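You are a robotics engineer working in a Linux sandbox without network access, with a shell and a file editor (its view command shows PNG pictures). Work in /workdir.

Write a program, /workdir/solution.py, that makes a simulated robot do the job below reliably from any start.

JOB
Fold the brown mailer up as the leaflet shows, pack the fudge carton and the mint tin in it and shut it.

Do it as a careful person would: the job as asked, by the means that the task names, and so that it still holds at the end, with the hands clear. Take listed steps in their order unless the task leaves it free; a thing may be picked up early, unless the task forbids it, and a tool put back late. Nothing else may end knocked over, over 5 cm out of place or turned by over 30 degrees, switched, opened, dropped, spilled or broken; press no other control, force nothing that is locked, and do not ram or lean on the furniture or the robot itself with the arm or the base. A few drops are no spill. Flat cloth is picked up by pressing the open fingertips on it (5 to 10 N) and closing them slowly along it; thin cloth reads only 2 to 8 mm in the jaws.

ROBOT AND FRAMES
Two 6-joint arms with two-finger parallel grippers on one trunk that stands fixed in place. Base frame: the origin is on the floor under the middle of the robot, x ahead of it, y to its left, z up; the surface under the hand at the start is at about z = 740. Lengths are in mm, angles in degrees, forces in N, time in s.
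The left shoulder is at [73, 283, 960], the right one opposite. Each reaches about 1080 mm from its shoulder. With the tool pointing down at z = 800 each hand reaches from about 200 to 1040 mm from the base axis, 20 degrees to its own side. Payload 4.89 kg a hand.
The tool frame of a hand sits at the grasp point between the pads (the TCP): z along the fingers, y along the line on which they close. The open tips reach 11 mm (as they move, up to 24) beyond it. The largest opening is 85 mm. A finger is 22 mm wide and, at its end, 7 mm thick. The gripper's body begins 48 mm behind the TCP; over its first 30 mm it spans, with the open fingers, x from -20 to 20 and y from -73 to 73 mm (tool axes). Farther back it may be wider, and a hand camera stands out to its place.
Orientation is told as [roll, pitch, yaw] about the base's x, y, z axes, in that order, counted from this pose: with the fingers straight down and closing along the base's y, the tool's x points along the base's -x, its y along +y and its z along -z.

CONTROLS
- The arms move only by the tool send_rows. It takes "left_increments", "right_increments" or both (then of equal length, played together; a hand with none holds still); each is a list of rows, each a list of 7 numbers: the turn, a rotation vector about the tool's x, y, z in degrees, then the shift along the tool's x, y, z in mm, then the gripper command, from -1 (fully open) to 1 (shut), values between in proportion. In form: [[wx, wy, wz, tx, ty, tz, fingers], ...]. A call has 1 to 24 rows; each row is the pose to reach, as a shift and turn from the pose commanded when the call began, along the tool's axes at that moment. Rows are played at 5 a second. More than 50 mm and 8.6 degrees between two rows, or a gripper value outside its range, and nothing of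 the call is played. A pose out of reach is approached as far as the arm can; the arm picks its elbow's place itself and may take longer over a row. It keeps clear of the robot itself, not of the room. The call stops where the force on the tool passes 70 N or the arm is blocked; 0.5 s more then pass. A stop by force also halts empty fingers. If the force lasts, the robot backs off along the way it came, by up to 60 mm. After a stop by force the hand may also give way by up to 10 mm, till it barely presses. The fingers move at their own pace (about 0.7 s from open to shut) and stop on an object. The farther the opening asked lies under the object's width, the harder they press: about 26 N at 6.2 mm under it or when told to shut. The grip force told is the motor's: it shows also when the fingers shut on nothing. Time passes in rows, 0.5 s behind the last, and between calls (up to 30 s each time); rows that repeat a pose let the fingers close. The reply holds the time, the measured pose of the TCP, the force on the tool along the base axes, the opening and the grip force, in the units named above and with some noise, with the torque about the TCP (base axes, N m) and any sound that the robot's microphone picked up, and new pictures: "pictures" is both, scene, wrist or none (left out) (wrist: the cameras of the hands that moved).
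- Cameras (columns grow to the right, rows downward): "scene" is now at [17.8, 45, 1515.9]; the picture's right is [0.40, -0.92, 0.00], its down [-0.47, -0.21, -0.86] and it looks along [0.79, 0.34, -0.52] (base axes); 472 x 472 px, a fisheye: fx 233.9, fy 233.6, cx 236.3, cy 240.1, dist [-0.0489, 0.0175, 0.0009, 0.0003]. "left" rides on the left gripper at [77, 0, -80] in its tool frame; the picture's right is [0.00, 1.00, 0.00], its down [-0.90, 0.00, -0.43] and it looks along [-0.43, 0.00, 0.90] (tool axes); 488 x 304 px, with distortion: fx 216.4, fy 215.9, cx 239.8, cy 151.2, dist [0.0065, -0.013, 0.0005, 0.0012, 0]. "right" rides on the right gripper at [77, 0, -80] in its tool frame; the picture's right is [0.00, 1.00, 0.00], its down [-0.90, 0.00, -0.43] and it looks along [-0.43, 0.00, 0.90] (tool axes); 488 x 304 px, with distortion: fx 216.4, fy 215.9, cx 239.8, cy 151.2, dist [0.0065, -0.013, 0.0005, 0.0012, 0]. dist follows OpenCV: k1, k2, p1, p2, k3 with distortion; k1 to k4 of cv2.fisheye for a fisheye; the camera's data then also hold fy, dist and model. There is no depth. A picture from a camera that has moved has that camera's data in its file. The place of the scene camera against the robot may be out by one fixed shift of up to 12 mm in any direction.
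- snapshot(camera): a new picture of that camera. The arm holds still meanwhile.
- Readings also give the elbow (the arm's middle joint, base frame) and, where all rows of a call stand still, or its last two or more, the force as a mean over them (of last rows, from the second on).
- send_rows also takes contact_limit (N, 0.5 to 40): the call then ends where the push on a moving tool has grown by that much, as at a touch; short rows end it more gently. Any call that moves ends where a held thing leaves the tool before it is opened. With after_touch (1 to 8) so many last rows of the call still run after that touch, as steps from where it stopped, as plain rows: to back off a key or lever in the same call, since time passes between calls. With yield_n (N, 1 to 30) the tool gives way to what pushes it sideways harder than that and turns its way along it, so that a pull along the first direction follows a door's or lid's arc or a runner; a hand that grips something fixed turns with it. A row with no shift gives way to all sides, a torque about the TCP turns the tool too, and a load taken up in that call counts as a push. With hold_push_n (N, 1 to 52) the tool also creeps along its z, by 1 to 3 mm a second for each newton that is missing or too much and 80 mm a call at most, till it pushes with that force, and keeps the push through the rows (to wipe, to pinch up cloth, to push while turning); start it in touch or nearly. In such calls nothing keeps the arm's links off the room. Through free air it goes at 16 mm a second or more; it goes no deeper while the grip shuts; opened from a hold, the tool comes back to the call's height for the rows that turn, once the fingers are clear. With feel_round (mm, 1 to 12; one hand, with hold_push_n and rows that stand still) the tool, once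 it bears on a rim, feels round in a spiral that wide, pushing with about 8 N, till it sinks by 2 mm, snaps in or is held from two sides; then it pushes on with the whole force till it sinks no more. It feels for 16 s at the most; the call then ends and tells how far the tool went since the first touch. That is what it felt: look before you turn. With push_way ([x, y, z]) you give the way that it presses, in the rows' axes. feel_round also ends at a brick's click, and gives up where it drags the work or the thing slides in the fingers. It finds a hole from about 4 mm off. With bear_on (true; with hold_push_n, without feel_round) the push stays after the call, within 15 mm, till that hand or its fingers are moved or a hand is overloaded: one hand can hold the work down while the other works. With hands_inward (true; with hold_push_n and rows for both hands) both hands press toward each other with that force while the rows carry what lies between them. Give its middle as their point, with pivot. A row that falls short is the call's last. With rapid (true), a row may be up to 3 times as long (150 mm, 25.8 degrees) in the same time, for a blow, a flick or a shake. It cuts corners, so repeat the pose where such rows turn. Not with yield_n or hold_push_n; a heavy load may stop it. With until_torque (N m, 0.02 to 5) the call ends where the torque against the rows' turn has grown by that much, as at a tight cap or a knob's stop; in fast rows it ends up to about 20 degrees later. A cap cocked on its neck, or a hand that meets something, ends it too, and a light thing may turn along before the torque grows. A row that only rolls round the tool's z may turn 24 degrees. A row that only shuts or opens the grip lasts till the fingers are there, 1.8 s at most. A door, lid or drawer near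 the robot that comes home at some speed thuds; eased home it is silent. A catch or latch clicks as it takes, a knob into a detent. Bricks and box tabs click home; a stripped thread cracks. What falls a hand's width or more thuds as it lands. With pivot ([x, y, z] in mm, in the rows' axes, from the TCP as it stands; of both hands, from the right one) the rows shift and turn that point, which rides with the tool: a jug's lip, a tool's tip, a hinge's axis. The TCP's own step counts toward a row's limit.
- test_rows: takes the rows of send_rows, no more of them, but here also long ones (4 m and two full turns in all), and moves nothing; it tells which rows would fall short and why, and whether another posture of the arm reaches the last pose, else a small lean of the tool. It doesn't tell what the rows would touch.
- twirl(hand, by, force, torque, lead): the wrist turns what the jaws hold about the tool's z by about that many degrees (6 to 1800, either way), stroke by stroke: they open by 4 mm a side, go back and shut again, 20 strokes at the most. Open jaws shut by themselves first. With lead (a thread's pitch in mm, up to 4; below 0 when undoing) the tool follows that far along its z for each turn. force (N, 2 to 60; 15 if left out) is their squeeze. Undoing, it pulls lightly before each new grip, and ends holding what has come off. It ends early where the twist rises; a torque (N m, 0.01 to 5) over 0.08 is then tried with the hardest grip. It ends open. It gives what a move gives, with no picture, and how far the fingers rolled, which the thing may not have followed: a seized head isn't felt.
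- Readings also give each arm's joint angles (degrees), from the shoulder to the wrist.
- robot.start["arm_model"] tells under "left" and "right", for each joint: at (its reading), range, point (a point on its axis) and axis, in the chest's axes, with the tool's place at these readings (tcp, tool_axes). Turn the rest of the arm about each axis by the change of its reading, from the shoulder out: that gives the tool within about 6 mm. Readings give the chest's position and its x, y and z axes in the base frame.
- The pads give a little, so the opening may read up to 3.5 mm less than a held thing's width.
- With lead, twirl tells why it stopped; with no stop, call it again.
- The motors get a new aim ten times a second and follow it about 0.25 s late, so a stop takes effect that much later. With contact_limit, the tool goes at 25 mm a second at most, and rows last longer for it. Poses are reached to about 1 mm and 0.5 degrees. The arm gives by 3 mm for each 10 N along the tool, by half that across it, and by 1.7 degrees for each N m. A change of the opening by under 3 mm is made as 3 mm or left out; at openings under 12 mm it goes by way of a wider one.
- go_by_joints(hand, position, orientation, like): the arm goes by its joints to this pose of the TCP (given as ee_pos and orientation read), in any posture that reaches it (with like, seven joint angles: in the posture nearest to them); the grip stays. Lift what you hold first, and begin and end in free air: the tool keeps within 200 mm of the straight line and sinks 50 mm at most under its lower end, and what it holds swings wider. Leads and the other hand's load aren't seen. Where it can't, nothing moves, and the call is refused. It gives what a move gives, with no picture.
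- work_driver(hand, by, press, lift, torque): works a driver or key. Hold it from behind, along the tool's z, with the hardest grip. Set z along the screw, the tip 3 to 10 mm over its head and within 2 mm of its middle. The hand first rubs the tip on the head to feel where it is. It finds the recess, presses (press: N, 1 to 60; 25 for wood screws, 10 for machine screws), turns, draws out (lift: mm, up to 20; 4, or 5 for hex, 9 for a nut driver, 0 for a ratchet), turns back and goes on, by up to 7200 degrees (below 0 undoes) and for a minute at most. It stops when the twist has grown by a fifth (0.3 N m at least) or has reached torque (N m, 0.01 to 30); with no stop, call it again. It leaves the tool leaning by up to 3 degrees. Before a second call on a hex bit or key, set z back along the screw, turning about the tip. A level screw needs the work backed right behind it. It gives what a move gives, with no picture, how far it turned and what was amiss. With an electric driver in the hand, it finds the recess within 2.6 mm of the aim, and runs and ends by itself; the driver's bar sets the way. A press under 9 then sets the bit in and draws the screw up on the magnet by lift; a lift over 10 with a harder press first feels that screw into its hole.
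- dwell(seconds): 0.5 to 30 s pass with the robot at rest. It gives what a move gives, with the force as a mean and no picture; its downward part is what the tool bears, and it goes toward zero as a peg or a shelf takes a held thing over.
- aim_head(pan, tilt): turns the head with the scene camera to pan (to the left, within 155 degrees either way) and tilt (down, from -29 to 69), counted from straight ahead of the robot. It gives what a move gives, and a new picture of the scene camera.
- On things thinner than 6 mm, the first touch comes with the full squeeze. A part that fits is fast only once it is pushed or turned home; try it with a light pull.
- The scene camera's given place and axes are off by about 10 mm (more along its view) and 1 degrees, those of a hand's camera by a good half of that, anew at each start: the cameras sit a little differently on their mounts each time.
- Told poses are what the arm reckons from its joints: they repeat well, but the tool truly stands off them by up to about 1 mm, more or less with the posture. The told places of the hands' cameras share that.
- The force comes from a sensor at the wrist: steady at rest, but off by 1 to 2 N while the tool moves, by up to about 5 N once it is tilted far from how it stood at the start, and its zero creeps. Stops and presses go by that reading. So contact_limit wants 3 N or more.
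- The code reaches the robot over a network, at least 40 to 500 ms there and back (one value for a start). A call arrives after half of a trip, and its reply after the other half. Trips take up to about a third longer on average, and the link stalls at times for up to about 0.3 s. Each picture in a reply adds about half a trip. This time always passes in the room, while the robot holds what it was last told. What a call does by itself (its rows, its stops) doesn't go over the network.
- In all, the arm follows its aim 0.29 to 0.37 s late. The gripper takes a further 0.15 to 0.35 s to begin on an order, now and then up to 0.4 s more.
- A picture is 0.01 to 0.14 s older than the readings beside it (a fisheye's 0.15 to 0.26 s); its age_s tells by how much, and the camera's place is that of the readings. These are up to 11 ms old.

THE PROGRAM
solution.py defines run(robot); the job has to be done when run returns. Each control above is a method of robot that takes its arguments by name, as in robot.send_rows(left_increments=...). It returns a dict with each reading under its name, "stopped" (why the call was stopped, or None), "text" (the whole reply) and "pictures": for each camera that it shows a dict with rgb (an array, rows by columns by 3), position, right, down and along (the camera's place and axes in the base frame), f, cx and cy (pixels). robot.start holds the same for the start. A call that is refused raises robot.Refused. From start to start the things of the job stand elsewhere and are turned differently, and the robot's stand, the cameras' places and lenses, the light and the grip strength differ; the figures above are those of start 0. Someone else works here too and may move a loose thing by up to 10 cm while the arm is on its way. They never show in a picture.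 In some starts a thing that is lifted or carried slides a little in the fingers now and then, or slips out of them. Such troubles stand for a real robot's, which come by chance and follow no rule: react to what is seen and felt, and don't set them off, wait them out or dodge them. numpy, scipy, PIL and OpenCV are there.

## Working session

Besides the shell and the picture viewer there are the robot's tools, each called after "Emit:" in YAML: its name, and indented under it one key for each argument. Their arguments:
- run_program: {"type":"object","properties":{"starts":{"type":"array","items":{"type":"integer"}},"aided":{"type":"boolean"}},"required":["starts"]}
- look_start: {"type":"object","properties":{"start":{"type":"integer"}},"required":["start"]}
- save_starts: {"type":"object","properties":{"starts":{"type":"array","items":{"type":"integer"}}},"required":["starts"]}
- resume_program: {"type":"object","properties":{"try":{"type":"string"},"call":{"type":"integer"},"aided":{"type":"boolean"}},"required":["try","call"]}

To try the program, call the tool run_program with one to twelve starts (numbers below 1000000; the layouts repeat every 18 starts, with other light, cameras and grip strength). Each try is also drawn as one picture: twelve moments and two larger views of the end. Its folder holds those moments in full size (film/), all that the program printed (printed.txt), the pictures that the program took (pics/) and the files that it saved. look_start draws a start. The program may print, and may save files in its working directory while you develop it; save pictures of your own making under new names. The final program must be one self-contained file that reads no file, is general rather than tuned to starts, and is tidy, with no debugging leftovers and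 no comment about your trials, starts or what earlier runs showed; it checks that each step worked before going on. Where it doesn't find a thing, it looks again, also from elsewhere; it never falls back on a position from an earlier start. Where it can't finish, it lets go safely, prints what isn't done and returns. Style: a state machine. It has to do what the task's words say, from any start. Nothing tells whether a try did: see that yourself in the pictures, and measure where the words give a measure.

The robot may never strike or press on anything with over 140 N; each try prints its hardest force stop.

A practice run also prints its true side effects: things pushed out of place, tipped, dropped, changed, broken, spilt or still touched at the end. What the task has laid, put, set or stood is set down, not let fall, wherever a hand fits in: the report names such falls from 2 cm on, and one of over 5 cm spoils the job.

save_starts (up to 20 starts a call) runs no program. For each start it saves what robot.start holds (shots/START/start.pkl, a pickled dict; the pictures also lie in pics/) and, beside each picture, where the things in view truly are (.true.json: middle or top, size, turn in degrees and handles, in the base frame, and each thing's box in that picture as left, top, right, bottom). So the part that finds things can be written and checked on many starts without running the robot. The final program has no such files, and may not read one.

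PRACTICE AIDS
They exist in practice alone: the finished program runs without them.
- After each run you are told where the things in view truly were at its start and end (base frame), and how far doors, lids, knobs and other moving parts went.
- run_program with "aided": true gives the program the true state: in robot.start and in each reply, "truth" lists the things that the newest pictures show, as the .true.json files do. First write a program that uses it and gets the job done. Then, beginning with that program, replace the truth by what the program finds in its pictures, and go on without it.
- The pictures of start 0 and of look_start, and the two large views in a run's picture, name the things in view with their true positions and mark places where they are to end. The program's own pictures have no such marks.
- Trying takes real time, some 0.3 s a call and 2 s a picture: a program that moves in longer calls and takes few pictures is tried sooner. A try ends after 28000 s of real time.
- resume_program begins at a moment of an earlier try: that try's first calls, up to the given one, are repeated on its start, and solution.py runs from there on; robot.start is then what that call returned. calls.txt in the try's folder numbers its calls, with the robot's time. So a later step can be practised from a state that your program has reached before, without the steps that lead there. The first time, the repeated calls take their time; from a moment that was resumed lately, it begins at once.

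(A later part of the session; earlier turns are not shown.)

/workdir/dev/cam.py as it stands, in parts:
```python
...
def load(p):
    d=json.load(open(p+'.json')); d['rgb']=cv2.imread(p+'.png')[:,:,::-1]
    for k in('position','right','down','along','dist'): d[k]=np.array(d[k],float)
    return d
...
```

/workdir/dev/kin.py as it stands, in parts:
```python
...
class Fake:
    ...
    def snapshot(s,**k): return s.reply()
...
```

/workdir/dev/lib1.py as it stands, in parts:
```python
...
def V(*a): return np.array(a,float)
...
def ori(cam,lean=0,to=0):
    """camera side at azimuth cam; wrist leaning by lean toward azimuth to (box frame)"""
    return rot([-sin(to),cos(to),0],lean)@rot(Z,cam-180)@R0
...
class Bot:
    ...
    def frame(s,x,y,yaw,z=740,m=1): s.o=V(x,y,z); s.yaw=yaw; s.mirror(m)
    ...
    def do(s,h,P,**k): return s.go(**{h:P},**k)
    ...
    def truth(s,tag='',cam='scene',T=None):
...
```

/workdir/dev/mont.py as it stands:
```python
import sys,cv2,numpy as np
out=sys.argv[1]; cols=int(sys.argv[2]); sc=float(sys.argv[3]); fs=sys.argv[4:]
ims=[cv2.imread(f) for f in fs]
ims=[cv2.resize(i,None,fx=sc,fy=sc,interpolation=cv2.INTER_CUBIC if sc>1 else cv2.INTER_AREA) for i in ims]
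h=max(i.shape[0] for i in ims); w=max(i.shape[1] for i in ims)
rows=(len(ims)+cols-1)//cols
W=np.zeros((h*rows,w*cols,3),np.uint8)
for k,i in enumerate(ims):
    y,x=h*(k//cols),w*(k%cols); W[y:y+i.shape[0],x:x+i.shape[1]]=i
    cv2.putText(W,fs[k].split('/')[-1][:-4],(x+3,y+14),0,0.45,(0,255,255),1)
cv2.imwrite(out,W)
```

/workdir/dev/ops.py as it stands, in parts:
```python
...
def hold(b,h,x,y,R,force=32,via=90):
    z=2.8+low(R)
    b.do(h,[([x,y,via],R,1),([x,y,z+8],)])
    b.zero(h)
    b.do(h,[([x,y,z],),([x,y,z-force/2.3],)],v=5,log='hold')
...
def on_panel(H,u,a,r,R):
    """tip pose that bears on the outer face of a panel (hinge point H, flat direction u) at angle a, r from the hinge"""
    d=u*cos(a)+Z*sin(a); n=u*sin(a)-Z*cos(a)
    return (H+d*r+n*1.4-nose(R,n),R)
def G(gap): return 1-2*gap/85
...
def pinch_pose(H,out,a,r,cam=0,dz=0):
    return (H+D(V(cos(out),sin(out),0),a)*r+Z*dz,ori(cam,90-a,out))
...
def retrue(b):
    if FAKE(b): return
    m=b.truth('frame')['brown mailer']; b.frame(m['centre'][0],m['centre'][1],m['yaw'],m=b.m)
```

Emit:
resume_program:
  try: "019_start0"
  call: 157
  aided: true

```text
start 0: the program ran to its end; ended at 274 s after 23 calls; force stops 0; side effects: gran mailer is still touched; picture: runs/020_start0/film.png
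truly, at the start (base frame, mm): brown mailer middle [685.0, 101.0, 741.0], turned 168.0 degrees; fudge carton middle [743.0, 352.0, 749.0], turned 175.0 degrees; brown mailer inside top [684.0, 97.0, 743.0], turned 168.0 degrees; mint tin middle [812.0, -246.0, 749.0], turned 172.0 degrees; brown mailer tuck flap middle [632.0, -137.0, 741.0], turned to -0.0 degrees (shut 90.0, open 0.0); brown mailer left lid wing middle [745.0, -83.0, 741.0], turned to 0.0 degrees (shut 90.0, open 0.0); brown mailer lid middle [649.0, -61.0, 741.0], turned to -0.0 degrees (shut 90.0, open 0.0); brown mailer right front ear middle [596.0, 204.0, 741.0], turned to -0.0 degrees (shut 90.0, open 0.0); brown mailer front wall middle [703.0, 182.0, 741.0], turned to 0.0 degrees (shut 90.0, open 0.0); brown mailer left back ear middle [773.0, -3.0, 741.0], turned to 0.0 degrees (shut 90.0, open 0.0); brown mailer right lid wing middle [553.0, -40.0, 741.0], turned to 0.0 degrees (shut 90.0, open 0.0); brown mailer back wall middle [667.0, 19.0, 741.0], turned to -0.0 degrees (shut 90.0, open 0.0); brown mailer right outer wall middle [570.0, 126.0, 741.0], turned to -0.0 degrees (shut 90.0, open 0.0); brown mailer left front ear middle [809.0, 158.0, 741.0], turned to -0.0 degrees (shut 90.0, open 0.0); brown mailer right wall top middle [538.0, 133.0, 741.0], turned to -0.0 degrees (shut 90.0, open 0.0); brown mailer right inner wall middle [506.0, 140.0, 741.0], turned to -0.0 degrees (shut 90.0, open 0.0)
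truly, at the end (base frame, mm): brown mailer middle [609.0, -82.0, 741.0], turned -90.0 degrees; brown mailer inside top [613.0, -82.0, 743.0], turned -90.0 degrees; brown mailer right inner wall middle [610.0, -185.0, 816.0], turned to 67.2 degrees (shut 90.0, open 0.0); brown mailer left outer wall middle [609.0, 36.0, 742.0], turned to 0.8 degrees (shut 90.0, open 0.0); brown mailer front wall middle [543.0, -82.0, 768.0], turned to 65.2 degrees (shut 90.0, open 0.0); brown mailer right wall top middle [610.0, -205.0, 793.0], turned to 14.6 degrees (shut 90.0, open 0.0); brown mailer left front ear middle [543.0, 27.0, 767.0], turned to -1.0 degrees (shut 90.0, open 0.0); brown mailer back wall middle [678.0, -82.0, 767.0], turned to 60.8 degrees (shut 90.0, open 0.0); brown mailer right front ear middle [565.0, -170.0, 777.0], turned to 83.2 degrees (shut 90.0, open 0.0); brown mailer left back ear middle [677.0, 27.0, 766.0], turned to 0.1 degrees (shut 90.0, open 0.0); brown mailer right back ear middle [657.0, -170.0, 778.0], turned to 81.6 degrees (shut 90.0, open 0.0); brown mailer right outer wall middle [610.0, -187.0, 766.0], turned to 55.0 degrees (shut 90.0, open 0.0); brown mailer left wall top middle [609.0, 69.0, 742.0], turned to 0.9 degrees (shut 90.0, open 0.0); brown mailer right lid wing middle [718.0, -180.0, 839.0], turned to 0.4 degrees (shut 90.0, open 0.0); brown mailer left inner wall middle [609.0, 101.0, 744.0], turned to 0.4 degrees (shut 90.0, open 0.0); brown mailer lid middle [718.0, -81.0, 839.0], turned to 0.1 degrees (shut 90.0, open 0.0)
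truly, parts that move: brown mailer tuck flap turns from 90 (shut) to 0 (open) degrees: -0 at the start, -0 to 4.9 on the way, 4.9 at the end; brown mailer left lid wing turns from 90 (shut) to 0 (open) degrees: 0 at the start, 0 to 0 on the way, 0 at the end; brown mailer lid turns from 90 (shut) to 0 (open) degrees: -0 at the start, -0 to 1 on the way, 0.1 at the end; brown mailer right front ear turns from 90 (shut) to 0 (open) degrees: -0 at the start, -0 to 110.5 on the way, 83.2 at the end; brown mailer front wall turns from 90 (shut) to 0 (open) degrees: 0 at the start, 0 to 65.2 on the way, 65.2 at the end; brown mailer left back ear turns from 90 (shut) to 0 (open) degrees: 0 at the start, 0 to 0.1 on the way, 0.1 at the end; brown mailer right lid wing turns from 90 (shut) to 0 (open) degrees: 0 at the start, 0 to 0.4 on the way, 0.4 at the end; brown mailer back wall turns from 90 (shut) to 0 (open) degrees: -0 at the start, -0 to 61.7 on the way, 60.8 at the end
  TRUTH frame (array([0., 2., 1.]), 0.0, 0) BW=58 FW=65 LBE=0 LFE=-1 LIW=0 LOW=0 L=1 RBE=73 RFE=83 RIW=54 RLW=0 ROW=51 RWT=7 TF=5
[4] upright R tip[64.8 -0.4 86.8] cmd[65.2 -0.  86.2] F[ 0.5 -0.3 -1.3] gap 85.3  
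  TRUTH  (array([-11.,   1.,   2.]), 0.0, 0) BW=58 FW=65 LBE=0 LFE=-1 LOW=0 LWT=0 L=0 RBE=82 RFE=83 RIW=55 RLW=0 ROW=77 RWT=7
[6] narrow R tip[73.  -0.8 75.1] cmd[73.  -0.  74.8] F[-0.5 -0.3 -0.3] gap 58.3  
  TRUTH  (array([-11.,   0.,   2.]), 0.0, 0) BW=58 FW=65 LBE=0 LFE=-1 LOW=1 LWT=0 L=0 RBE=82 RFE=83 RIW=55 RLW=0 ROW=77 RWT=7
[8] (51, 35, 57) R tip[66.6  0.1 68.2] cmd[66.3 -0.  67.3] F[ 0.2  0.2 -0.6] gap 58.3  
  TRUTH  (array([-14.,   1.,   1.]), 0.0, 0) BW=58 FW=65 LBE=0 LFE=-1 LOW=1 LWT=0 L=0 RBE=82 RFE=83 RIW=72 RLW=0 ROW=77 RWT=10
[10] (48, 15, 52) R tip[64.  -0.2 55.8] cmd[64.5 -0.  54.7] F[0.4 0.4 0. ] gap 52.9  
  TRUTH  (array([-14.,   1.,   1.]), 0.0, 0) BW=58 FW=65 LBE=0 LFE=-1 LLW=0 LOW=0 LWT=0 L=0 RBE=82 RFE=83 RIW=95 RLW=0 ROW=77 RWT=13
[12] (33, 6, 46) R tip[65.8  0.8 40.7] cmd[66.7 -0.  35.4] F[-0.5 -0.2  9.3] gap 49.0  
  TRUTH  (array([4., 2., 1.]), -1.0, 0) BW=60 FW=65 LBE=0 LFE=-1 LIW=0 LOW=0 LWT=0 L=0 RBE=101 RFE=101 RIW=108 RLW=0 ROW=95 RWT=6
[14] (22, 0, 30) R tip[72.9  0.5 28.3] cmd[74.6 -0.  22. ] F[-1.6 -1.6 11.5] gap 35.3  
  TRUTH  (array([1., 1., 1.]), 0.0, 0) BW=61 FW=65 LBE=0 LFE=-1 LIW=0 LOW=0 L=0 RBE=90 RFE=90 RIW=118 ROW=90 RWT=24 TF=5
[16] (18, 0, 20) R tip[76.4  0.8 26.5] cmd[79.6 -0.  18. ] F[-6.2 -0.4 15.1] gap 33.8  
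  TRUTH  (array([3., 2., 2.]), 0.0, 0) BW=61 FW=65 LBE=0 LFE=-1 LIW=0 LLW=0 LOW=0 L=0 RBE=90 RFE=90 RIW=116 ROW=90 RWT=28 TF=5
[18] 13 R tip[79.7  0.8 25.6] cmd[83.1 -0.  17. ] F[-7.  -1.8 16.3] gap 33.5  
  TRUTH  (array([6., 1., 1.]), 0.0, 0) BW=62 FW=65 LBE=0 LFE=-1 LIW=0 LLW=0 LOW=0 L=0 RBE=90 RFE=89 RIW=114 ROW=90 RWT=31 TF=5
[20] squeeze R tip[81.8  0.7 25.5] cmd[84.8 -0.  17. ] F[-7.  -0.7 17. ] gap 33.5  
  TRUTH  (array([8., 2., 1.]), 0.0, 0) BW=62 FW=65 LBE=0 LFE=-1 LIW=0 LLW=0 LOW=0 L=0 RBE=89 RFE=89 RIW=113 ROW=89 RWT=32 TF=5
   ( stopped in row 6 (right hand): the held thing left the tool; the commanded pose is now the measured one )
[22] off R tip[84.8 -0.9 97.3] cmd[84.8 -0.9 97.3] F[ 0.6 -0.  -0.9] gap 25.6 stopped in row 6 (right hand): the held thing left the tool; the comma 
  TRUTH  (array([4., 2., 1.]), 0.0, 0) BW=61 FW=65 LBE=0 LFE=-1 LIW=0 LOW=1 LWT=1 L=0 RBE=82 RFE=83 RIW=67 RLW=0 ROW=55 RWT=15
```

```bash
cd /workdir; python3 dev/mont.py m.png 3 0.9 $(ls runs/020_start0/pics/*right.png | sed -n '2,10p')
```

```text
(no output)
```

View /workdir/m.png

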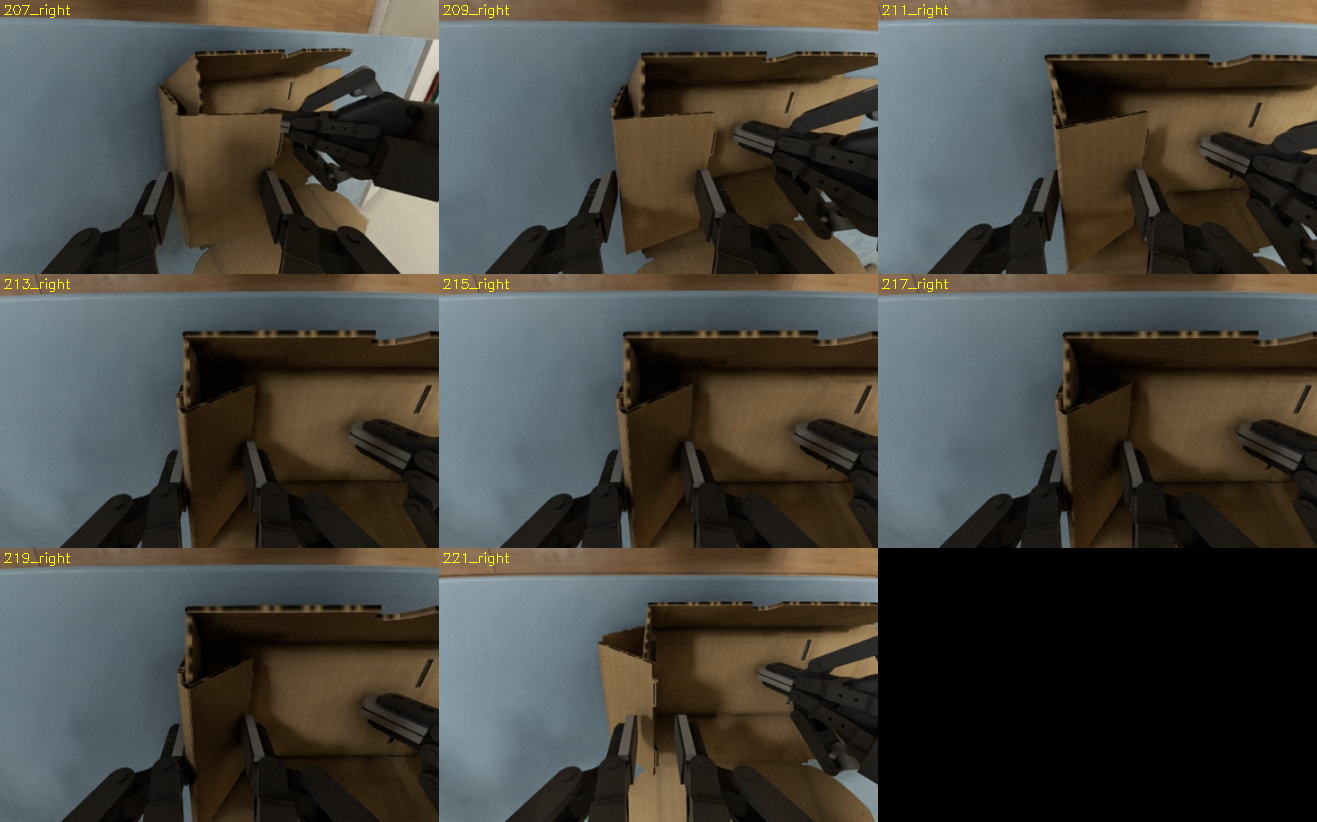

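```bash
cd /workdir; python3 - <<'E'
import json,glob
seen={}
for f in glob.glob('shots/*/pics/*.true.json'):
    T=json.load(open(f)); T=T.get('things',T) if isinstance(T,dict) else T
    for t in T:
        if 'mailer' in t['name'] and 'left' not in t['name'] and t['name'] not in seen: seen[t['name']]=t
for n,t in seen.items(): print({k:v for k,v in t.items() if k!='box'})
E
ls runs/003_start0/pics | head -50 | tr '\n' ' '; cat dev/cam.py
```

```text
{'name': 'brown mailer', 'centre': [766.0, 2.0, 741.0], 'size': [176.0, 108.0, 3.0], 'yaw': 157.0, 'tilt': 0, 'foot_top_z': [740.0, 743.0]}
{'name': 'brown mailer inside', 'top': [765.0, -2.0, 743.0], 'size': [132.0, 81.0], 'yaw': 157.0}
{'name': 'brown mailer right inner wall', 'centre': [597.0, 73.0, 741.0], 'handles': [[578.0, 81.0, 741.0]], 'moves': 'turns', 'axis': [0.39, 0.92, 0.0], 'pivot': [624.0, 61.0, 741.0], 'now': 0.0, 'shut_open': [90.0, 0.0]}
{'name': 'brown mailer tuck flap', 'centre': [672.0, -223.0, 741.0], 'handles': [[665.0, -239.0, 741.0]], 'moves': 'turns', 'axis': [-0.92, 0.39, 0.0], 'pivot': [682.0, -199.0, 741.0], 'now': -0.0, 'shut_open': [90.0, 0.0]}
{'name': 'brown mailer right wall top', 'centre': [627.0, 60.0, 741.0], 'moves': 'turns', 'axis': [0.39, 0.92, 0.0], 'pivot': [630.0, 59.0, 741.0], 'now': 0.0, 'shut_open': [90.0, 0.0]}
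{'name': 'brown mailer right front ear', 'centre': [698.0, 120.0, 741.0], 'handles': [[679.0, 123.0, 741.0]], 'moves': 'turns', 'axis': [0.39, 0.92, 0.0], 'pivot': [721.0, 112.0, 741.0], 'now': -0.0, 'shut_open': [90.0, 0.0]}
{'name': 'brown mailer lid', 'centre': [702.0, -151.0, 741.0], 'moves': 'turns', 'axis': [-0.92, 0.39, 0.0], 'pivot': [723.0, -102.0, 741.0], 'now': -0.0, 'shut_open': [90.0, 0.0]}
{'name': 'brown mailer right outer wall', 'centre': [657.0, 48.0, 741.0], 'moves': 'turns', 'axis': [0.39, 0.92, 0.0], 'pivot': [685.0, 36.0, 741.0], 'now': -0.0, 'shut_open': [90.0, 0.0]}
{'name': 'brown mailer right lid wing', 'centre': [611.0, -113.0, 741.0], 'handles': [[588.0, -115.0, 741.0]], 'moves': 'turns', 'axis': [0.39, 0.92, 0.0], 'pivot': [632.0, -119.0, 741.0], 'now': 0.0, 'shut_open': [90.0, 0.0]}
{'name': 'brown mailer right back ear', 'centre': [634.0, -32.0, 741.0], 'handles': [[619.0, -21.0, 741.0]], 'moves': 'turns', 'axis': [0.39, 0.92, 0.0], 'pivot': [655.0, -43.0, 741.0], 'now': 0.0, 'shut_open': [90.0, 0.0]}
{'name': 'brown mailer back wall', 'centre': [734.0, -75.0, 741.0], 'moves': 'turns', 'axis': [-0.92, 0.39, 0.0], 'pivot': [745.0, -48.0, 741.0], 'now': -0.0, 'shut_open': [90.0, 0.0]}
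{'name': 'brown mailer front wall', 'centre': [798.0, 79.0, 741.0], 'moves': 'turns', 'axis': [0.92, -0.39, 0.0], 'pivot': [787.0, 52.0, 741.0], 'now': 0.0, 'shut_open': [90.0, 0.0]}
000_left.json 000_left.png 000_right.json 000_right.png 000_scene.json 000_scene.png 002_left.json 002_left.png 003_left.json 003_left.png 005_left.json 005_left.png 006_left.json 006_left.png 007_left.json 007_left.png 008_left.json 008_left.png 014_right.json 014_right.png 015_right.json 015_right.png 017_right.json 017_right.png 018_right.json 018_right.png 019_right.json 019_right.png 020_right.json 020_right.png import json,numpy as np,cv2
def load(p):
    d=json.load(open(p+'.json')); d['rgb']=cv2.imread(p+'.png')[:,:,::-1]
    for k in('position','right','down','along','dist'): d[k]=np.array(d[k],float)
    return d
def project(c,P):
    P=np.asarray(P,float); d=P-c['position']
    x,y,z=d@c['right'],d@c['down'],d@c['along']
    k=c['dist']
    if c['model']=='fisheye':
        r=np.hypot(x,y)+1e-9; t=np.arctan2(r,z); td=t*(1+k[0]*t**2+k[1]*t**4+k[2]*t**6+k[3]*t**8)
        u,v=x/r*td,y/r*td
    else:
        z=np.maximum(z,1e-3); a,b=np.clip(x/z,-2,2),np.clip(y/z,-2,2); r2=a*a+b*b; f=1+k[0]*r2+k[1]*r2**2
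        u=a*f+2*k[2]*a*b+k[3]*(r2+2*a*a); v=b*f+k[2]*(r2+2*b*b)+2*k[3]*a*b
    return np.stack([u*c['f']+c['cx'],v*c['fy']+c['cy']],-1)
def ray(c,uv):
    uv=np.asarray(uv,float).reshape(-1,1,2); K=np.array([[c['f'],0,c['cx']],[0,c['fy'],c['cy']],[0,0,1]])
    n=(cv2.fisheye.undistortPoints(uv,K,c['dist']) if c['model']=='fisheye' else cv2.undistortPoints(uv,K,c['dist'])).reshape(-1,2)
    d=n[:,:1]*c['right']+n[:,1:]*c['down']+c['along']; return d/np.linalg.norm(d,axis=1,keepdims=True)
def onz(c,uv,z):
    d=ray(c,uv); return c['position']+d*((z-c['position'][2])/d[:,2:])
def tri(cs,uvs):
    A=np.zeros((3,3));b=np.zeros(3)
    for c,uv in zip(cs,uvs):
        d=ray(c,uv)[0];M=np.eye(3)-np.outer(d,d);A+=M;b+=M@c['position']
    return np.linalg.solve(A,b)
def rect(c,o,ex,ey,w,h,s):
    X,Y=np.meshgrid(np.arange(int(w*s))/s,np.arange(int(h*s))/s)
    uv=project(c,np.array(o)+X[...,None]*np.array(ex)+Y[...,None]*np.array(ey)).astype(np.float32)
    return cv2.remap(np.ascontiguousarray(c['rgb']),uv[...,0],uv[...,1],cv2.INTER_CUBIC)
```

```bash
cd /workdir/dev; cat > e8.py <<'E'
def run(robot):
    b=Bot(robot); b.frame(660,-120,180); retrue(b); F,K='left','right'
    if FAKE(b): b.do(F,([30,-73,110],ori(0),1)); b.do(K,([30,500,200],ori(0),1))
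    R=ori(-90,8,-90); H=V(25,-54,1.4)
    b.do(F,[([25,-100,110],R,1),on_panel(H,-Y,60,48,R)])
    hold(b,K,25,40,ori(90,28,90))
    P=lambda a:on_panel(H,-Y,a,48,R)
    for over,wait,n in((142,0,3),(155,0,1),(165,0,1),(165,20,1),(172,0,1),(179,0,1),(179,0,3)):
        for i in range(n):
            b.do(F,[P(a) for a in(80,100,120,135,(135+over)/2,over)]+[(None,),(None,)],v=14,log='over %d'%over if i==n-1 else None)
            if wait: robot.dwell(seconds=wait)
            if i==n-1: b.truth()
            b.do(F,[P(a) for a in(135,120,100,80,66)],v=14)
        b.truth('rest')
E
./mk lib1.py model.py ops.py ops2.py e8.py; python3 off.py 0 | grep -v step
```

```text
   CHECK call 18: 8 box-box
   CHECK call 20: 4 box-box
   CHECK call 21: 13 box-box
   CHECK call 22: 4 box-box
   CHECK call 23: 13 box-box
   CHECK call 24: 4 box-box
   CHECK call 25: 13 box-box
   CHECK call 26: 4 box-box
   CHECK call 27: 13 box-box
worst (np.float64(3.5247328634113537), 'box-box', 20) t 77 {'left': array([ 25.,  43.,   0.,  85., 131.,  83., -65.]), 'right': array([  0.,  38.,   0., 109., 147.,  62., -90.])}
```

```bash
cd /workdir/dev; sed -i 's/hold(b,K,25,40,ori(90,28,90))/hold(b,K,25,44,ori(90,33,90))/' e8.py; ./mk lib1.py model.py ops.py ops2.py e8.py; python3 off.py 0 | grep -v step | tail -2
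```

```text
   CHECK call 26: 13 box-box
worst (np.float64(13.098919663944727), 'box-box', 20) t 77 {'left': array([ 25.,  43.,   0.,  85., 131.,  83., -65.]), 'right': array([ -2.,  39.,   0., 110., 147.,  57., -93.])}
```

Emit:
resume_program:
  try: "014_start0"
  call: 27
  aided: true

```text
start 0: the program ran to its end; ended at 138 s after 41 calls; force stops 1, the hardest at 70 N; side effects: gran mailer is still touched; picture: runs/021_start0/film.png
truly, at the start (base frame, mm): brown mailer middle [685.0, 101.0, 741.0], turned 168.0 degrees; fudge carton middle [743.0, 352.0, 749.0], turned 175.0 degrees; brown mailer inside top [684.0, 97.0, 743.0], turned 168.0 degrees; mint tin middle [812.0, -246.0, 749.0], turned 172.0 degrees; brown mailer tuck flap middle [632.0, -137.0, 741.0], turned to -0.0 degrees (shut 90.0, open 0.0); brown mailer left lid wing middle [745.0, -83.0, 741.0], turned to 0.0 degrees (shut 90.0, open 0.0); brown mailer lid middle [649.0, -61.0, 741.0], turned to -0.0 degrees (shut 90.0, open 0.0); brown mailer right front ear middle [596.0, 204.0, 741.0], turned to -0.0 degrees (shut 90.0, open 0.0); brown mailer front wall middle [703.0, 182.0, 741.0], turned to 0.0 degrees (shut 90.0, open 0.0); brown mailer left back ear middle [773.0, -3.0, 741.0], turned to 0.0 degrees (shut 90.0, open 0.0); brown mailer right lid wing middle [553.0, -40.0, 741.0], turned to 0.0 degrees (shut 90.0, open 0.0); brown mailer back wall middle [667.0, 19.0, 741.0], turned to -0.0 degrees (shut 90.0, open 0.0); brown mailer right outer wall middle [570.0, 126.0, 741.0], turned to -0.0 degrees (shut 90.0, open 0.0); brown mailer left front ear middle [809.0, 158.0, 741.0], turned to -0.0 degrees (shut 90.0, open 0.0); brown mailer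 right wall top middle [538.0, 133.0, 741.0], turned to -0.0 degrees (shut 90.0, open 0.0); brown mailer right inner wall middle [506.0, 140.0, 741.0], turned to -0.0 degrees (shut 90.0, open 0.0)
truly, at the end (base frame, mm): brown mailer middle [672.0, -170.0, 741.0], turned -176.0 degrees; brown mailer inside top [672.0, -174.0, 743.0], turned -176.0 degrees; mint tin middle [841.0, -272.0, 749.0], turned -155.0 degrees; brown mailer front wall middle [668.0, -117.0, 771.0], turned to 92.0 degrees (shut 90.0, open 0.0); brown mailer back wall middle [677.0, -253.0, 742.0], turned to 0.0 degrees (shut 90.0, open 0.0); brown mailer right outer wall middle [554.0, -178.0, 742.0], turned to 0.0 degrees (shut 90.0, open 0.0); brown mailer right front ear middle [562.0, -111.0, 770.0], turned to -32.2 degrees (shut 90.0, open 0.0); brown mailer right back ear middle [569.0, -259.0, 742.0], turned to 0.6 degrees (shut 90.0, open 0.0); brown mailer right wall top middle [521.0, -180.0, 742.0], turned to -0.0 degrees (shut 90.0, open 0.0); brown mailer right inner wall middle [489.0, -182.0, 742.0], turned to -0.0 degrees (shut 90.0, open 0.0); brown mailer left outer wall middle [789.0, -161.0, 742.0], turned to 0.2 degrees (shut 90.0, open 0.0); brown mailer left front ear middle [772.0, -97.0, 770.0], turned to -32.2 degrees (shut 90.0, open 0.0); brown mailer left back ear middle [786.0, -244.0, 742.0], turned to 0.7 degrees (shut 90.0, open 0.0); brown mailer lid middle [683.0, -335.0, 742.0], turned to -0.0 degrees (shut 90.0, open 0.0); brown mailer right lid wing middle [585.0, -342.0, 742.0], turned to 0.4 degrees (shut 90.0, open 0.0); brown mailer left wall top middle [822.0, -159.0, 742.0], turned to 0.0 degrees (shut 90.0, open 0.0)
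truly, parts that move: brown mailer tuck flap turns from 90 (shut) to 0 (open) degrees: -0 at the start, -0 to -0 on the way, 0 at the end; brown mailer left lid wing turns from 90 (shut) to 0 (open) degrees: 0 at the start, 0 to 0 on the way, 0 at the end; brown mailer lid turns from 90 (shut) to 0 (open) degrees: -0 at the start, -0 to -0 on the way, -0 at the end; brown mailer right front ear turns from 90 (shut) to 0 (open) degrees: -0 at the start, -67.7 to -0 on the way, -32.2 at the end; brown mailer front wall turns from 90 (shut) to 0 (open) degrees: 0 at the start, 0 to 158.5 on the way, 92 at the end; brown mailer left back ear turns from 90 (shut) to 0 (open) degrees: 0 at the start, 0 to 0.7 on the way, 0.7 at the end; brown mailer right lid wing turns from 90 (shut) to 0 (open) degrees: 0 at the start, 0 to 0.4 on the way, 0.4 at the end; brown mailer back wall turns from 90 (shut) to 0 (open) degrees: -0 at the start, -0 to 1.2 on the way, 0 at the end
1 RFE=-16 RIW=-0 RLW=0 ROW=0 RWT=-0
[21] over 165 L tip[ 25.  -15.1  18.9] cmd[ 25.  -13.4  14.4] F[ 1.8 -6.2 14.4] gap 0.0  ['stops so far: 1, the hardest at 70 N']
  TRUTH  (array([-5., 20.,  1.]), 1.0, 0) BW=0 FW=151 LBE=0 LFE=-44 LLW=0 LOW=0 L=-0 RBE=1 RFE=-44 RIW=-0 RLW=0 ROW=0 RWT=-0
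[23]  L tip[ 26.4 -86.   35.5] cmd[ 25.  -84.7  37.5] F[0.3 0.3 0.3] gap 0.0  ['stops so far: 1, the hardest at 70 N']
  TRUTH rest (array([-5., 20.,  1.]), 1.0, 0) BW=0 FW=90 LBE=0 LFE=-23 LLW=0 LOW=0 L=-0 RBE=1 RFE=-23 RIW=-0 RLW=0 ROW=0 RWT=-0
[25] over 172 L tip[24.1 -8.6 15.6] cmd[25.  -6.7  9.5] F[-0.9 -6.1 15.9] gap 0.0  ['stops so far: 1, the hardest at 70 N']
  TRUTH  (array([-7., 26.,  1.]), 2.0, 0) BW=0 FW=154 LBE=0 LFE=-54 LOW=0 LWT=0 L=0 RBE=1 RFE=-54 RIW=-0 RLW=0 ROW=0 RWT=-0
[27]  L tip[ 25.6 -85.5  35.8] cmd[ 25.  -84.7  37.5] F[0.7 0.6 0.9] gap 0.0  ['stops so far: 1, the hardest at 70 N']
  TRUTH rest (array([-7., 26.,  1.]), 2.0, 0) BW=0 FW=91 LBE=0 LFE=-27 LOW=0 LWT=0 L=0 RBE=1 RFE=-27 RIW=-0 RLW=0 ROW=0 RWT=-0
[29] over 179 L tip[23.8 -2.4 11.7] cmd[25.  -0.7  4.4] F[-0.2 -5.8 19.2] gap 0.0  ['stops so far: 1, the hardest at 70 N']
  TRUTH  (array([-9., 36.,  1.]), 2.0, 0) BW=0 FW=158 LBE=1 LFE=-68 LOW=0 LWT=0 L=-0 RBE=1 RFE=-68 RIW=-0 RLW=0 ROW=0 RWT=-0
[31]  L tip[ 26.4 -85.8  35.7] cmd[ 25.  -84.7  37.5] F[0.1 0.2 0.7] gap 0.0  ['stops so far: 1, the hardest at 70 N']
  TRUTH rest (array([-9., 36.,  1.]), 2.0, 0) BW=0 FW=92 LBE=1 LFE=-32 LOW=0 LWT=0 L=-0 RBE=1 RFE=-32 RIW=-0 RLW=0 ROW=0 RWT=-0
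[33]  L tip[24.2 -3.2 10.2] cmd[25.  -0.7  4.4] F[-0.5 -7.8 15.8] gap 0.0  ['stops so far: 1, the hardest at 70 N']
[34]  L tip[ 26.1 -85.8  36. ] cmd[ 25.  -84.7  37.5] F[0.3 0.1 0.2] gap 0.0  ['stops so far: 1, the hardest at 70 N']
[35]  L tip[24.5 -3.3  9.3] cmd[25.  -0.7  4.4] F[ 2.  -7.6 14.9] gap 0.0  ['stops so far: 1, the hardest at 70 N']
[36]  L tip[ 25.7 -85.4  35.9] cmd[ 25.  -84.7  37.5] F[1.1 0.8 1.5] gap 0.0  ['stops so far: 1, the hardest at 70 N']
[37] over 179 L tip[24.9 -3.   7.9] cmd[25.  -0.7  4.4] F[ 0.2 -5.8 11.6] gap 0.0  ['stops so far: 1, the hardest at 70 N']
  TRUTH  (array([-12.,  50.,   1.]), 4.0, 0) BW=0 FW=146 LBE=1 LFE=-33 LOW=0 LWT=0 L=-0 RBE=1 RFE=-33 RIW=-0 RLW=0 ROW=0 RWT=-0
[39]  L tip[ 25.7 -85.4  35.4] cmd[ 25.  -84.7  37.5] F[0.3 0.4 0. ] gap 0.0  ['stops so far: 1, the hardest at 70 N']
  TRUTH rest (array([-12.,  50.,   1.]), 4.0, 0) BW=0 FW=92 LBE=1 LFE=-32 LOW=0 LWT=0 L=-0 RBE=1 RFE=-32 RIW=-0 RLW=0 ROW=0 RWT=-0
```

```bash
cd /workdir; cut -c1-210 runs/021_start0/printed.txt | head -18; ls runs/021_start0/film
```

```text
  TRUTH frame (array([0., 0., 2.]), 0.0, 0) BW=-0 FW=74 LBE=0 LFE=-1 LOW=-0 LWT=0 RBE=0 RFE=-1 RIW=-0 RLW=0 ROW=0 RWT=-0 TF=0
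[4] hold R tip[24.8 44.1  8.1] cmd[25.  44.  -6.8] F[10.2 -2.1 38.3] gap 0.0  
[9] over 142 L tip[ 24.2 -27.3  31.2] cmd[ 25.  -25.6  30.2] F[-0.3 -8.2  3.5] gap 0.0  
  TRUTH  (array([-1.,  1.,  2.]), 0.0, 1) BW=1 FW=142 LBE=0 LFE=-15 LLW=0 LOW=0 L=0 RBE=0 RFE=-15 RIW=-0 RLW=0 ROW=0 RWT=-0
  TRUTH rest (array([-1.,  1.,  2.]), 0.0, 0) BW=0 FW=82 LBE=0 LFE=-1 LLW=0 LOW=0 L=0 RBE=0 RFE=-1 RIW=-0 RLW=0 ROW=0 RWT=-0
[13] over 155 L tip[ 22.3 -24.6  29.5] cmd[ 22.3 -24.6  29.5] F[ 1.9 -1.1  6. ] gap 0.0 stopped in row 10 (right hand): the force on the tool passed its limit ['stops so far: 1, the hardest at 70 N']
  TRUTH  (array([-3.,  6.,  1.]), 0.0, 0) BW=0 FW=141 LBE=0 LFE=-16 LLW=0 LOW=1 L=-0 RBE=1 RFE=-16 RIW=-0 RLW=0 ROW=0 RWT=-0
[15]  L tip[ 25.3 -85.5  35.5] cmd[ 25.  -84.7  37.5] F[0.5 0.1 0.5] gap 0.0  ['stops so far: 1, the hardest at 70 N']
  TRUTH rest (array([-3.,  6.,  1.]), 0.0, 0) BW=0 FW=82 LBE=0 LFE=-6 LLW=0 LOW=0 L=-0 RBE=1 RFE=-6 RIW=-0 RLW=0 ROW=0 RWT=-0
[17] over 165 L tip[ 23.8 -14.5  21.2] cmd[ 25.  -13.4  14.4] F[ 2.7 -6.9 18.6] gap 0.0  ['stops so far: 1, the hardest at 70 N']
  TRUTH  (array([-5., 17.,  1.]), 1.0, 0) BW=0 FW=149 LBE=0 LFE=-33 LLW=0 LOW=0 L=-0 RBE=1 RFE=-33 RIW=-0 RLW=0 ROW=0 RWT=-0
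[19]  L tip[ 25.6 -85.6  34.9] cmd[ 25.  -84.7  37.5] F[0.2 0.3 0.6] gap 0.0  ['stops so far: 1, the hardest at 70 N']
  TRUTH rest (array([-5., 17.,  1.]), 1.0, 0) BW=0 FW=85 LBE=0 LFE=-16 LLW=0 LOW=0 L=-0 RBE=1 RFE=-16 RIW=-0 RLW=0 ROW=0 RWT=-0
[21] over 165 L tip[ 25.  -15.1  18.9] cmd[ 25.  -13.4  14.4] F[ 1.8 -6.2 14.4] gap 0.0  ['stops so far: 1, the hardest at 70 N']
  TRUTH  (array([-5., 20.,  1.]), 1.0, 0) BW=0 FW=151 LBE=0 LFE=-44 LLW=0 LOW=0 L=-0 RBE=1 RFE=-44 RIW=-0 RLW=0 ROW=0 RWT=-0
[23]  L tip[ 26.4 -86.   35.5] cmd[ 25.  -84.7  37.5] F[0.3 0.3 0.3] gap 0.0  ['stops so far: 1, the hardest at 70 N']
  TRUTH rest (array([-5., 20.,  1.]), 1.0, 0) BW=0 FW=90 LBE=0 LFE=-23 LLW=0 LOW=0 L=-0 RBE=1 RFE=-23 RIW=-0 RLW=0 ROW=0 RWT=-0
[25] over 172 L tip[24.1 -8.6 15.6] cmd[25.  -6.7  9.5] F[-0.9 -6.1 15.9] gap 0.0  ['stops so far: 1, the hardest at 70 N']
00_45s.png
01_46s.png
02_61s.png
03_69s.png
04_74s.png
05_79s.png
06_106s.png
07_108s.png
08_115s.png
09_121s.png
10_135s.png
11_138s.png
```

View /workdir/runs/021_start0/film.png

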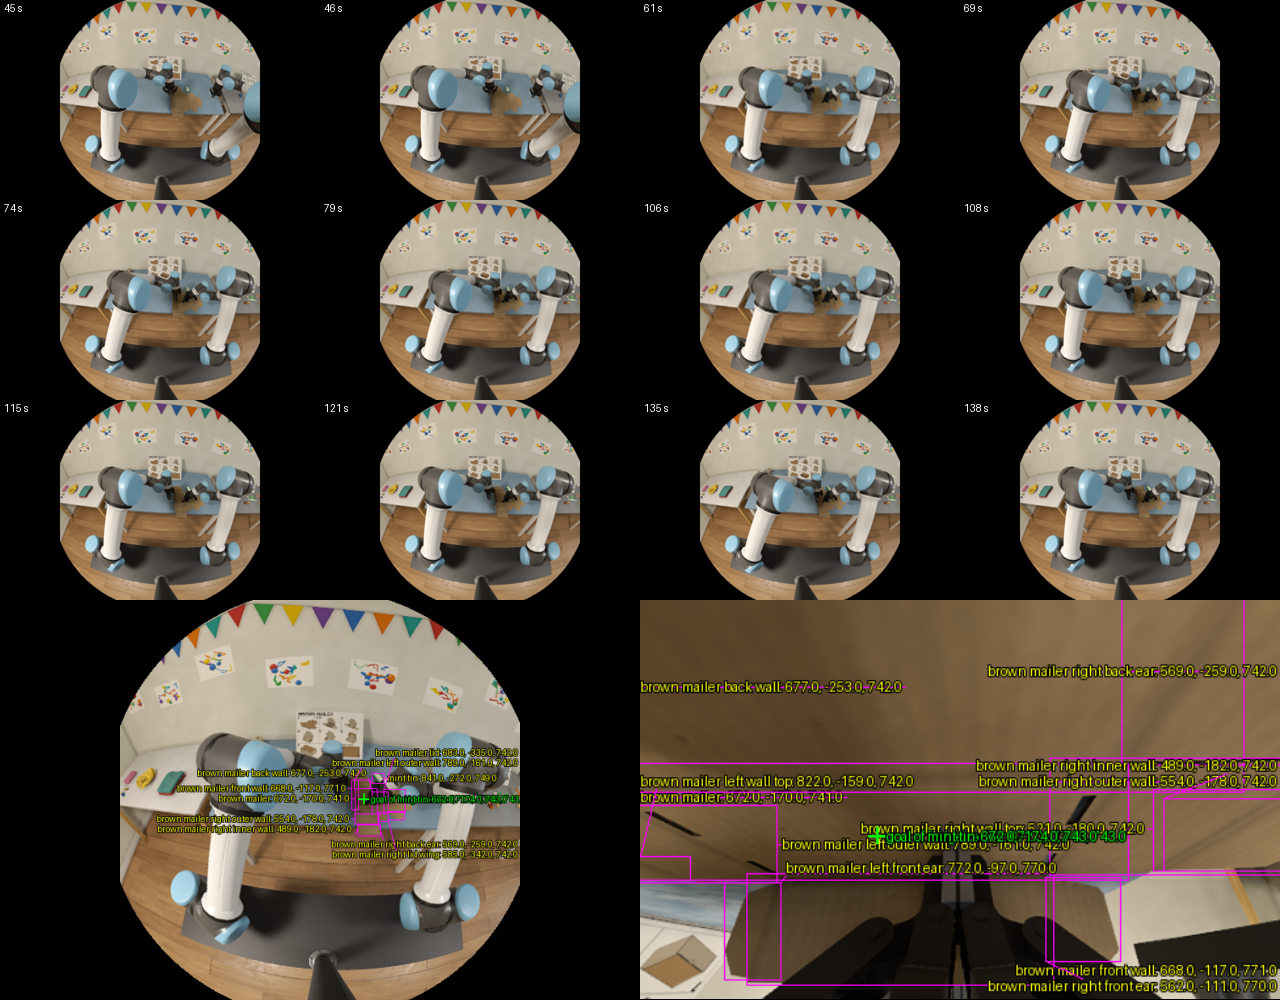

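```bash
cd /workdir/dev; sed -n 12,18p ../runs/014_start0/calls.txt | tr '\n' ';'; cat > e9.py <<'E'
def run(robot):
    b=Bot(robot); b.frame(685,101,167.6); retrue(b); F='left'; H=V(30,-54,1.4)
    P=lambda a,dz=-1:pinch_pose(H,-90,a,29,dz=dz)
    back=60
    for over,wait,n in((120,0,1),(120,0,1),(120,0,1),(120,0,3),(120,10,1),(120,30,1),(135,0,1),(135,0,1),(135,0,3),(135,15,1)):
        for i in range(n):
            b.do(F,[P(a) for a in(90,105,over)]+[(None,)])
            if wait: robot.dwell(seconds=wait)
            if i==n-1: t=b.truth('',T=robot.snapshot(camera='left')['truth']) if 0 else robot.snapshot(camera='scene')['truth']; m=[x['now'] for x in t if x['name'].endswith('front wall')]
            else: b.do(F,[P(a) for a in(105,90,back+5)])
        b.do(F,[P(a) for a in(105,90,back+8)]+[(None,None,G(45)),(None,),(None,),(None,)])
        r=[x['now'] for x in robot.snapshot(camera='scene')['truth'] if x['name'].endswith('front wall')]
        print(over,wait,n,m,r); back=r[0]
        b.do(F,[(None,None,1),(None,),(None,)])
E
./mk lib1.py model.py ops.py ops2.py e9.py
```

```text
12 21.8 s snapshot;13 23.8 s send_rows;14 23.9 s snapshot;15 25.5 s send_rows;16 28.9 s send_rows;17 31.4 s send_rows;18 31.6 s snapshot;
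```

Emit:
resume_program:
  try: "014_start0"
  call: 16
  aided: true

```text
start 0: the program ran to its end; ended at 179 s after 62 calls; force stops 0; side effects: gran mailer front is still touched; picture: runs/022_start0/film.png
truly, at the start (base frame, mm): brown mailer middle [685.0, 101.0, 741.0], turned 168.0 degrees; fudge carton middle [743.0, 352.0, 749.0], turned 175.0 degrees; brown mailer inside top [684.0, 97.0, 743.0], turned 168.0 degrees; mint tin middle [812.0, -246.0, 749.0], turned 172.0 degrees; brown mailer tuck flap middle [632.0, -137.0, 741.0], turned to -0.0 degrees (shut 90.0, open 0.0); brown mailer left lid wing middle [745.0, -83.0, 741.0], turned to 0.0 degrees (shut 90.0, open 0.0); brown mailer lid middle [649.0, -61.0, 741.0], turned to -0.0 degrees (shut 90.0, open 0.0); brown mailer right front ear middle [596.0, 204.0, 741.0], turned to -0.0 degrees (shut 90.0, open 0.0); brown mailer front wall middle [703.0, 182.0, 741.0], turned to 0.0 degrees (shut 90.0, open 0.0); brown mailer left back ear middle [773.0, -3.0, 741.0], turned to 0.0 degrees (shut 90.0, open 0.0); brown mailer right lid wing middle [553.0, -40.0, 741.0], turned to 0.0 degrees (shut 90.0, open 0.0); brown mailer back wall middle [667.0, 19.0, 741.0], turned to -0.0 degrees (shut 90.0, open 0.0); brown mailer right outer wall middle [570.0, 126.0, 741.0], turned to -0.0 degrees (shut 90.0, open 0.0); brown mailer left front ear middle [809.0, 158.0, 741.0], turned to -0.0 degrees (shut 90.0, open 0.0); brown mailer right wall top middle [538.0, 133.0, 741.0], turned to -0.0 degrees (shut 90.0, open 0.0); brown mailer right inner wall middle [506.0, 140.0, 741.0], turned to -0.0 degrees (shut 90.0, open 0.0)
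truly, at the end (base frame, mm): brown mailer middle [681.0, 98.0, 742.0], turned 167.0 degrees; fudge carton middle [743.0, 352.0, 749.0], turned 175.0 degrees; brown mailer inside top [680.0, 94.0, 743.0], turned 167.0 degrees; mint tin middle [812.0, -246.0, 749.0], turned 172.0 degrees; brown mailer front wall middle [693.0, 152.0, 771.0], turned to 87.6 degrees (shut 90.0, open 0.0); brown mailer right front ear middle [587.0, 177.0, 770.0], turned to -1.4 degrees (shut 90.0, open 0.0); brown mailer right outer wall middle [566.0, 124.0, 742.0], turned to 0.0 degrees (shut 90.0, open 0.0); brown mailer left front ear middle [799.0, 128.0, 770.0], turned to -1.4 degrees (shut 90.0, open 0.0); brown mailer right wall top middle [534.0, 132.0, 742.0], turned to -0.0 degrees (shut 90.0, open 0.0); brown mailer back wall middle [662.0, 16.0, 742.0], turned to 0.0 degrees (shut 90.0, open 0.0); brown mailer left outer wall middle [796.0, 71.0, 742.0], turned to 0.0 degrees (shut 90.0, open 0.0); brown mailer right back ear middle [556.0, 42.0, 742.0], turned to 0.1 degrees (shut 90.0, open 0.0); brown mailer right inner wall middle [502.0, 139.0, 742.0], turned to -0.0 degrees (shut 90.0, open 0.0); brown mailer left wall top middle [828.0, 64.0, 742.0], turned to -0.0 degrees (shut 90.0, open 0.0); brown mailer left back ear middle [768.0, -7.0, 742.0], turned to 0.0 degrees (shut 90.0, open 0.0); brown mailer left inner wall middle [859.0, 57.0, 742.0], turned to 0.0 degrees (shut 90.0, open 0.0)
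truly, parts that move: brown mailer tuck flap turns from 90 (shut) to 0 (open) degrees: -0 at the start, -0 to -0 on the way, -0 at the end; brown mailer left lid wing turns from 90 (shut) to 0 (open) degrees: 0 at the start, 0 to 0 on the way, 0 at the end; brown mailer lid turns from 90 (shut) to 0 (open) degrees: -0 at the start, -0 to -0 on the way, 0 at the end; brown mailer right front ear turns from 90 (shut) to 0 (open) degrees: -0 at the start, -1.4 to -0 on the way, -1.4 at the end; brown mailer front wall turns from 90 (shut) to 0 (open) degrees: 0 at the start, 0 to 135.5 on the way, 87.6 at the end; brown mailer left back ear turns from 90 (shut) to 0 (open) degrees: 0 at the start, 0 to 0 on the way, 0 at the end; brown mailer right lid wing turns from 90 (shut) to 0 (open) degrees: 0 at the start, 0 to 0 on the way, 0 at the end; brown mailer back wall turns from 90 (shut) to 0 (open) degrees: -0 at the start, -0 to 0.5 on the way, 0 at the end
  TRUTH frame (array([-0.9,  3.9,  2. ]), -0.6, 0) BW=0 FW=44 LBE=0 LFE=0 LIW=-0 LOW=0 LWT=-0 RBE=0 RFE=0 RIW=-0 ROW=0 RWT=-0
120 0 1 [119.7] [61.2]
120 0 1 [120.0] [64.9]
120 0 1 [120.0] [66.9]
120 0 3 [120.2] [69.5]
120 10 1 [119.8] [70.6]
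120 30 1 [120.0] [70.8]
135 0 1 [135.2] [74.8]
135 0 1 [134.9] [76.8]
135 0 3 [135.5] [79.2]
135 15 1 [135.1] [80.1]
```

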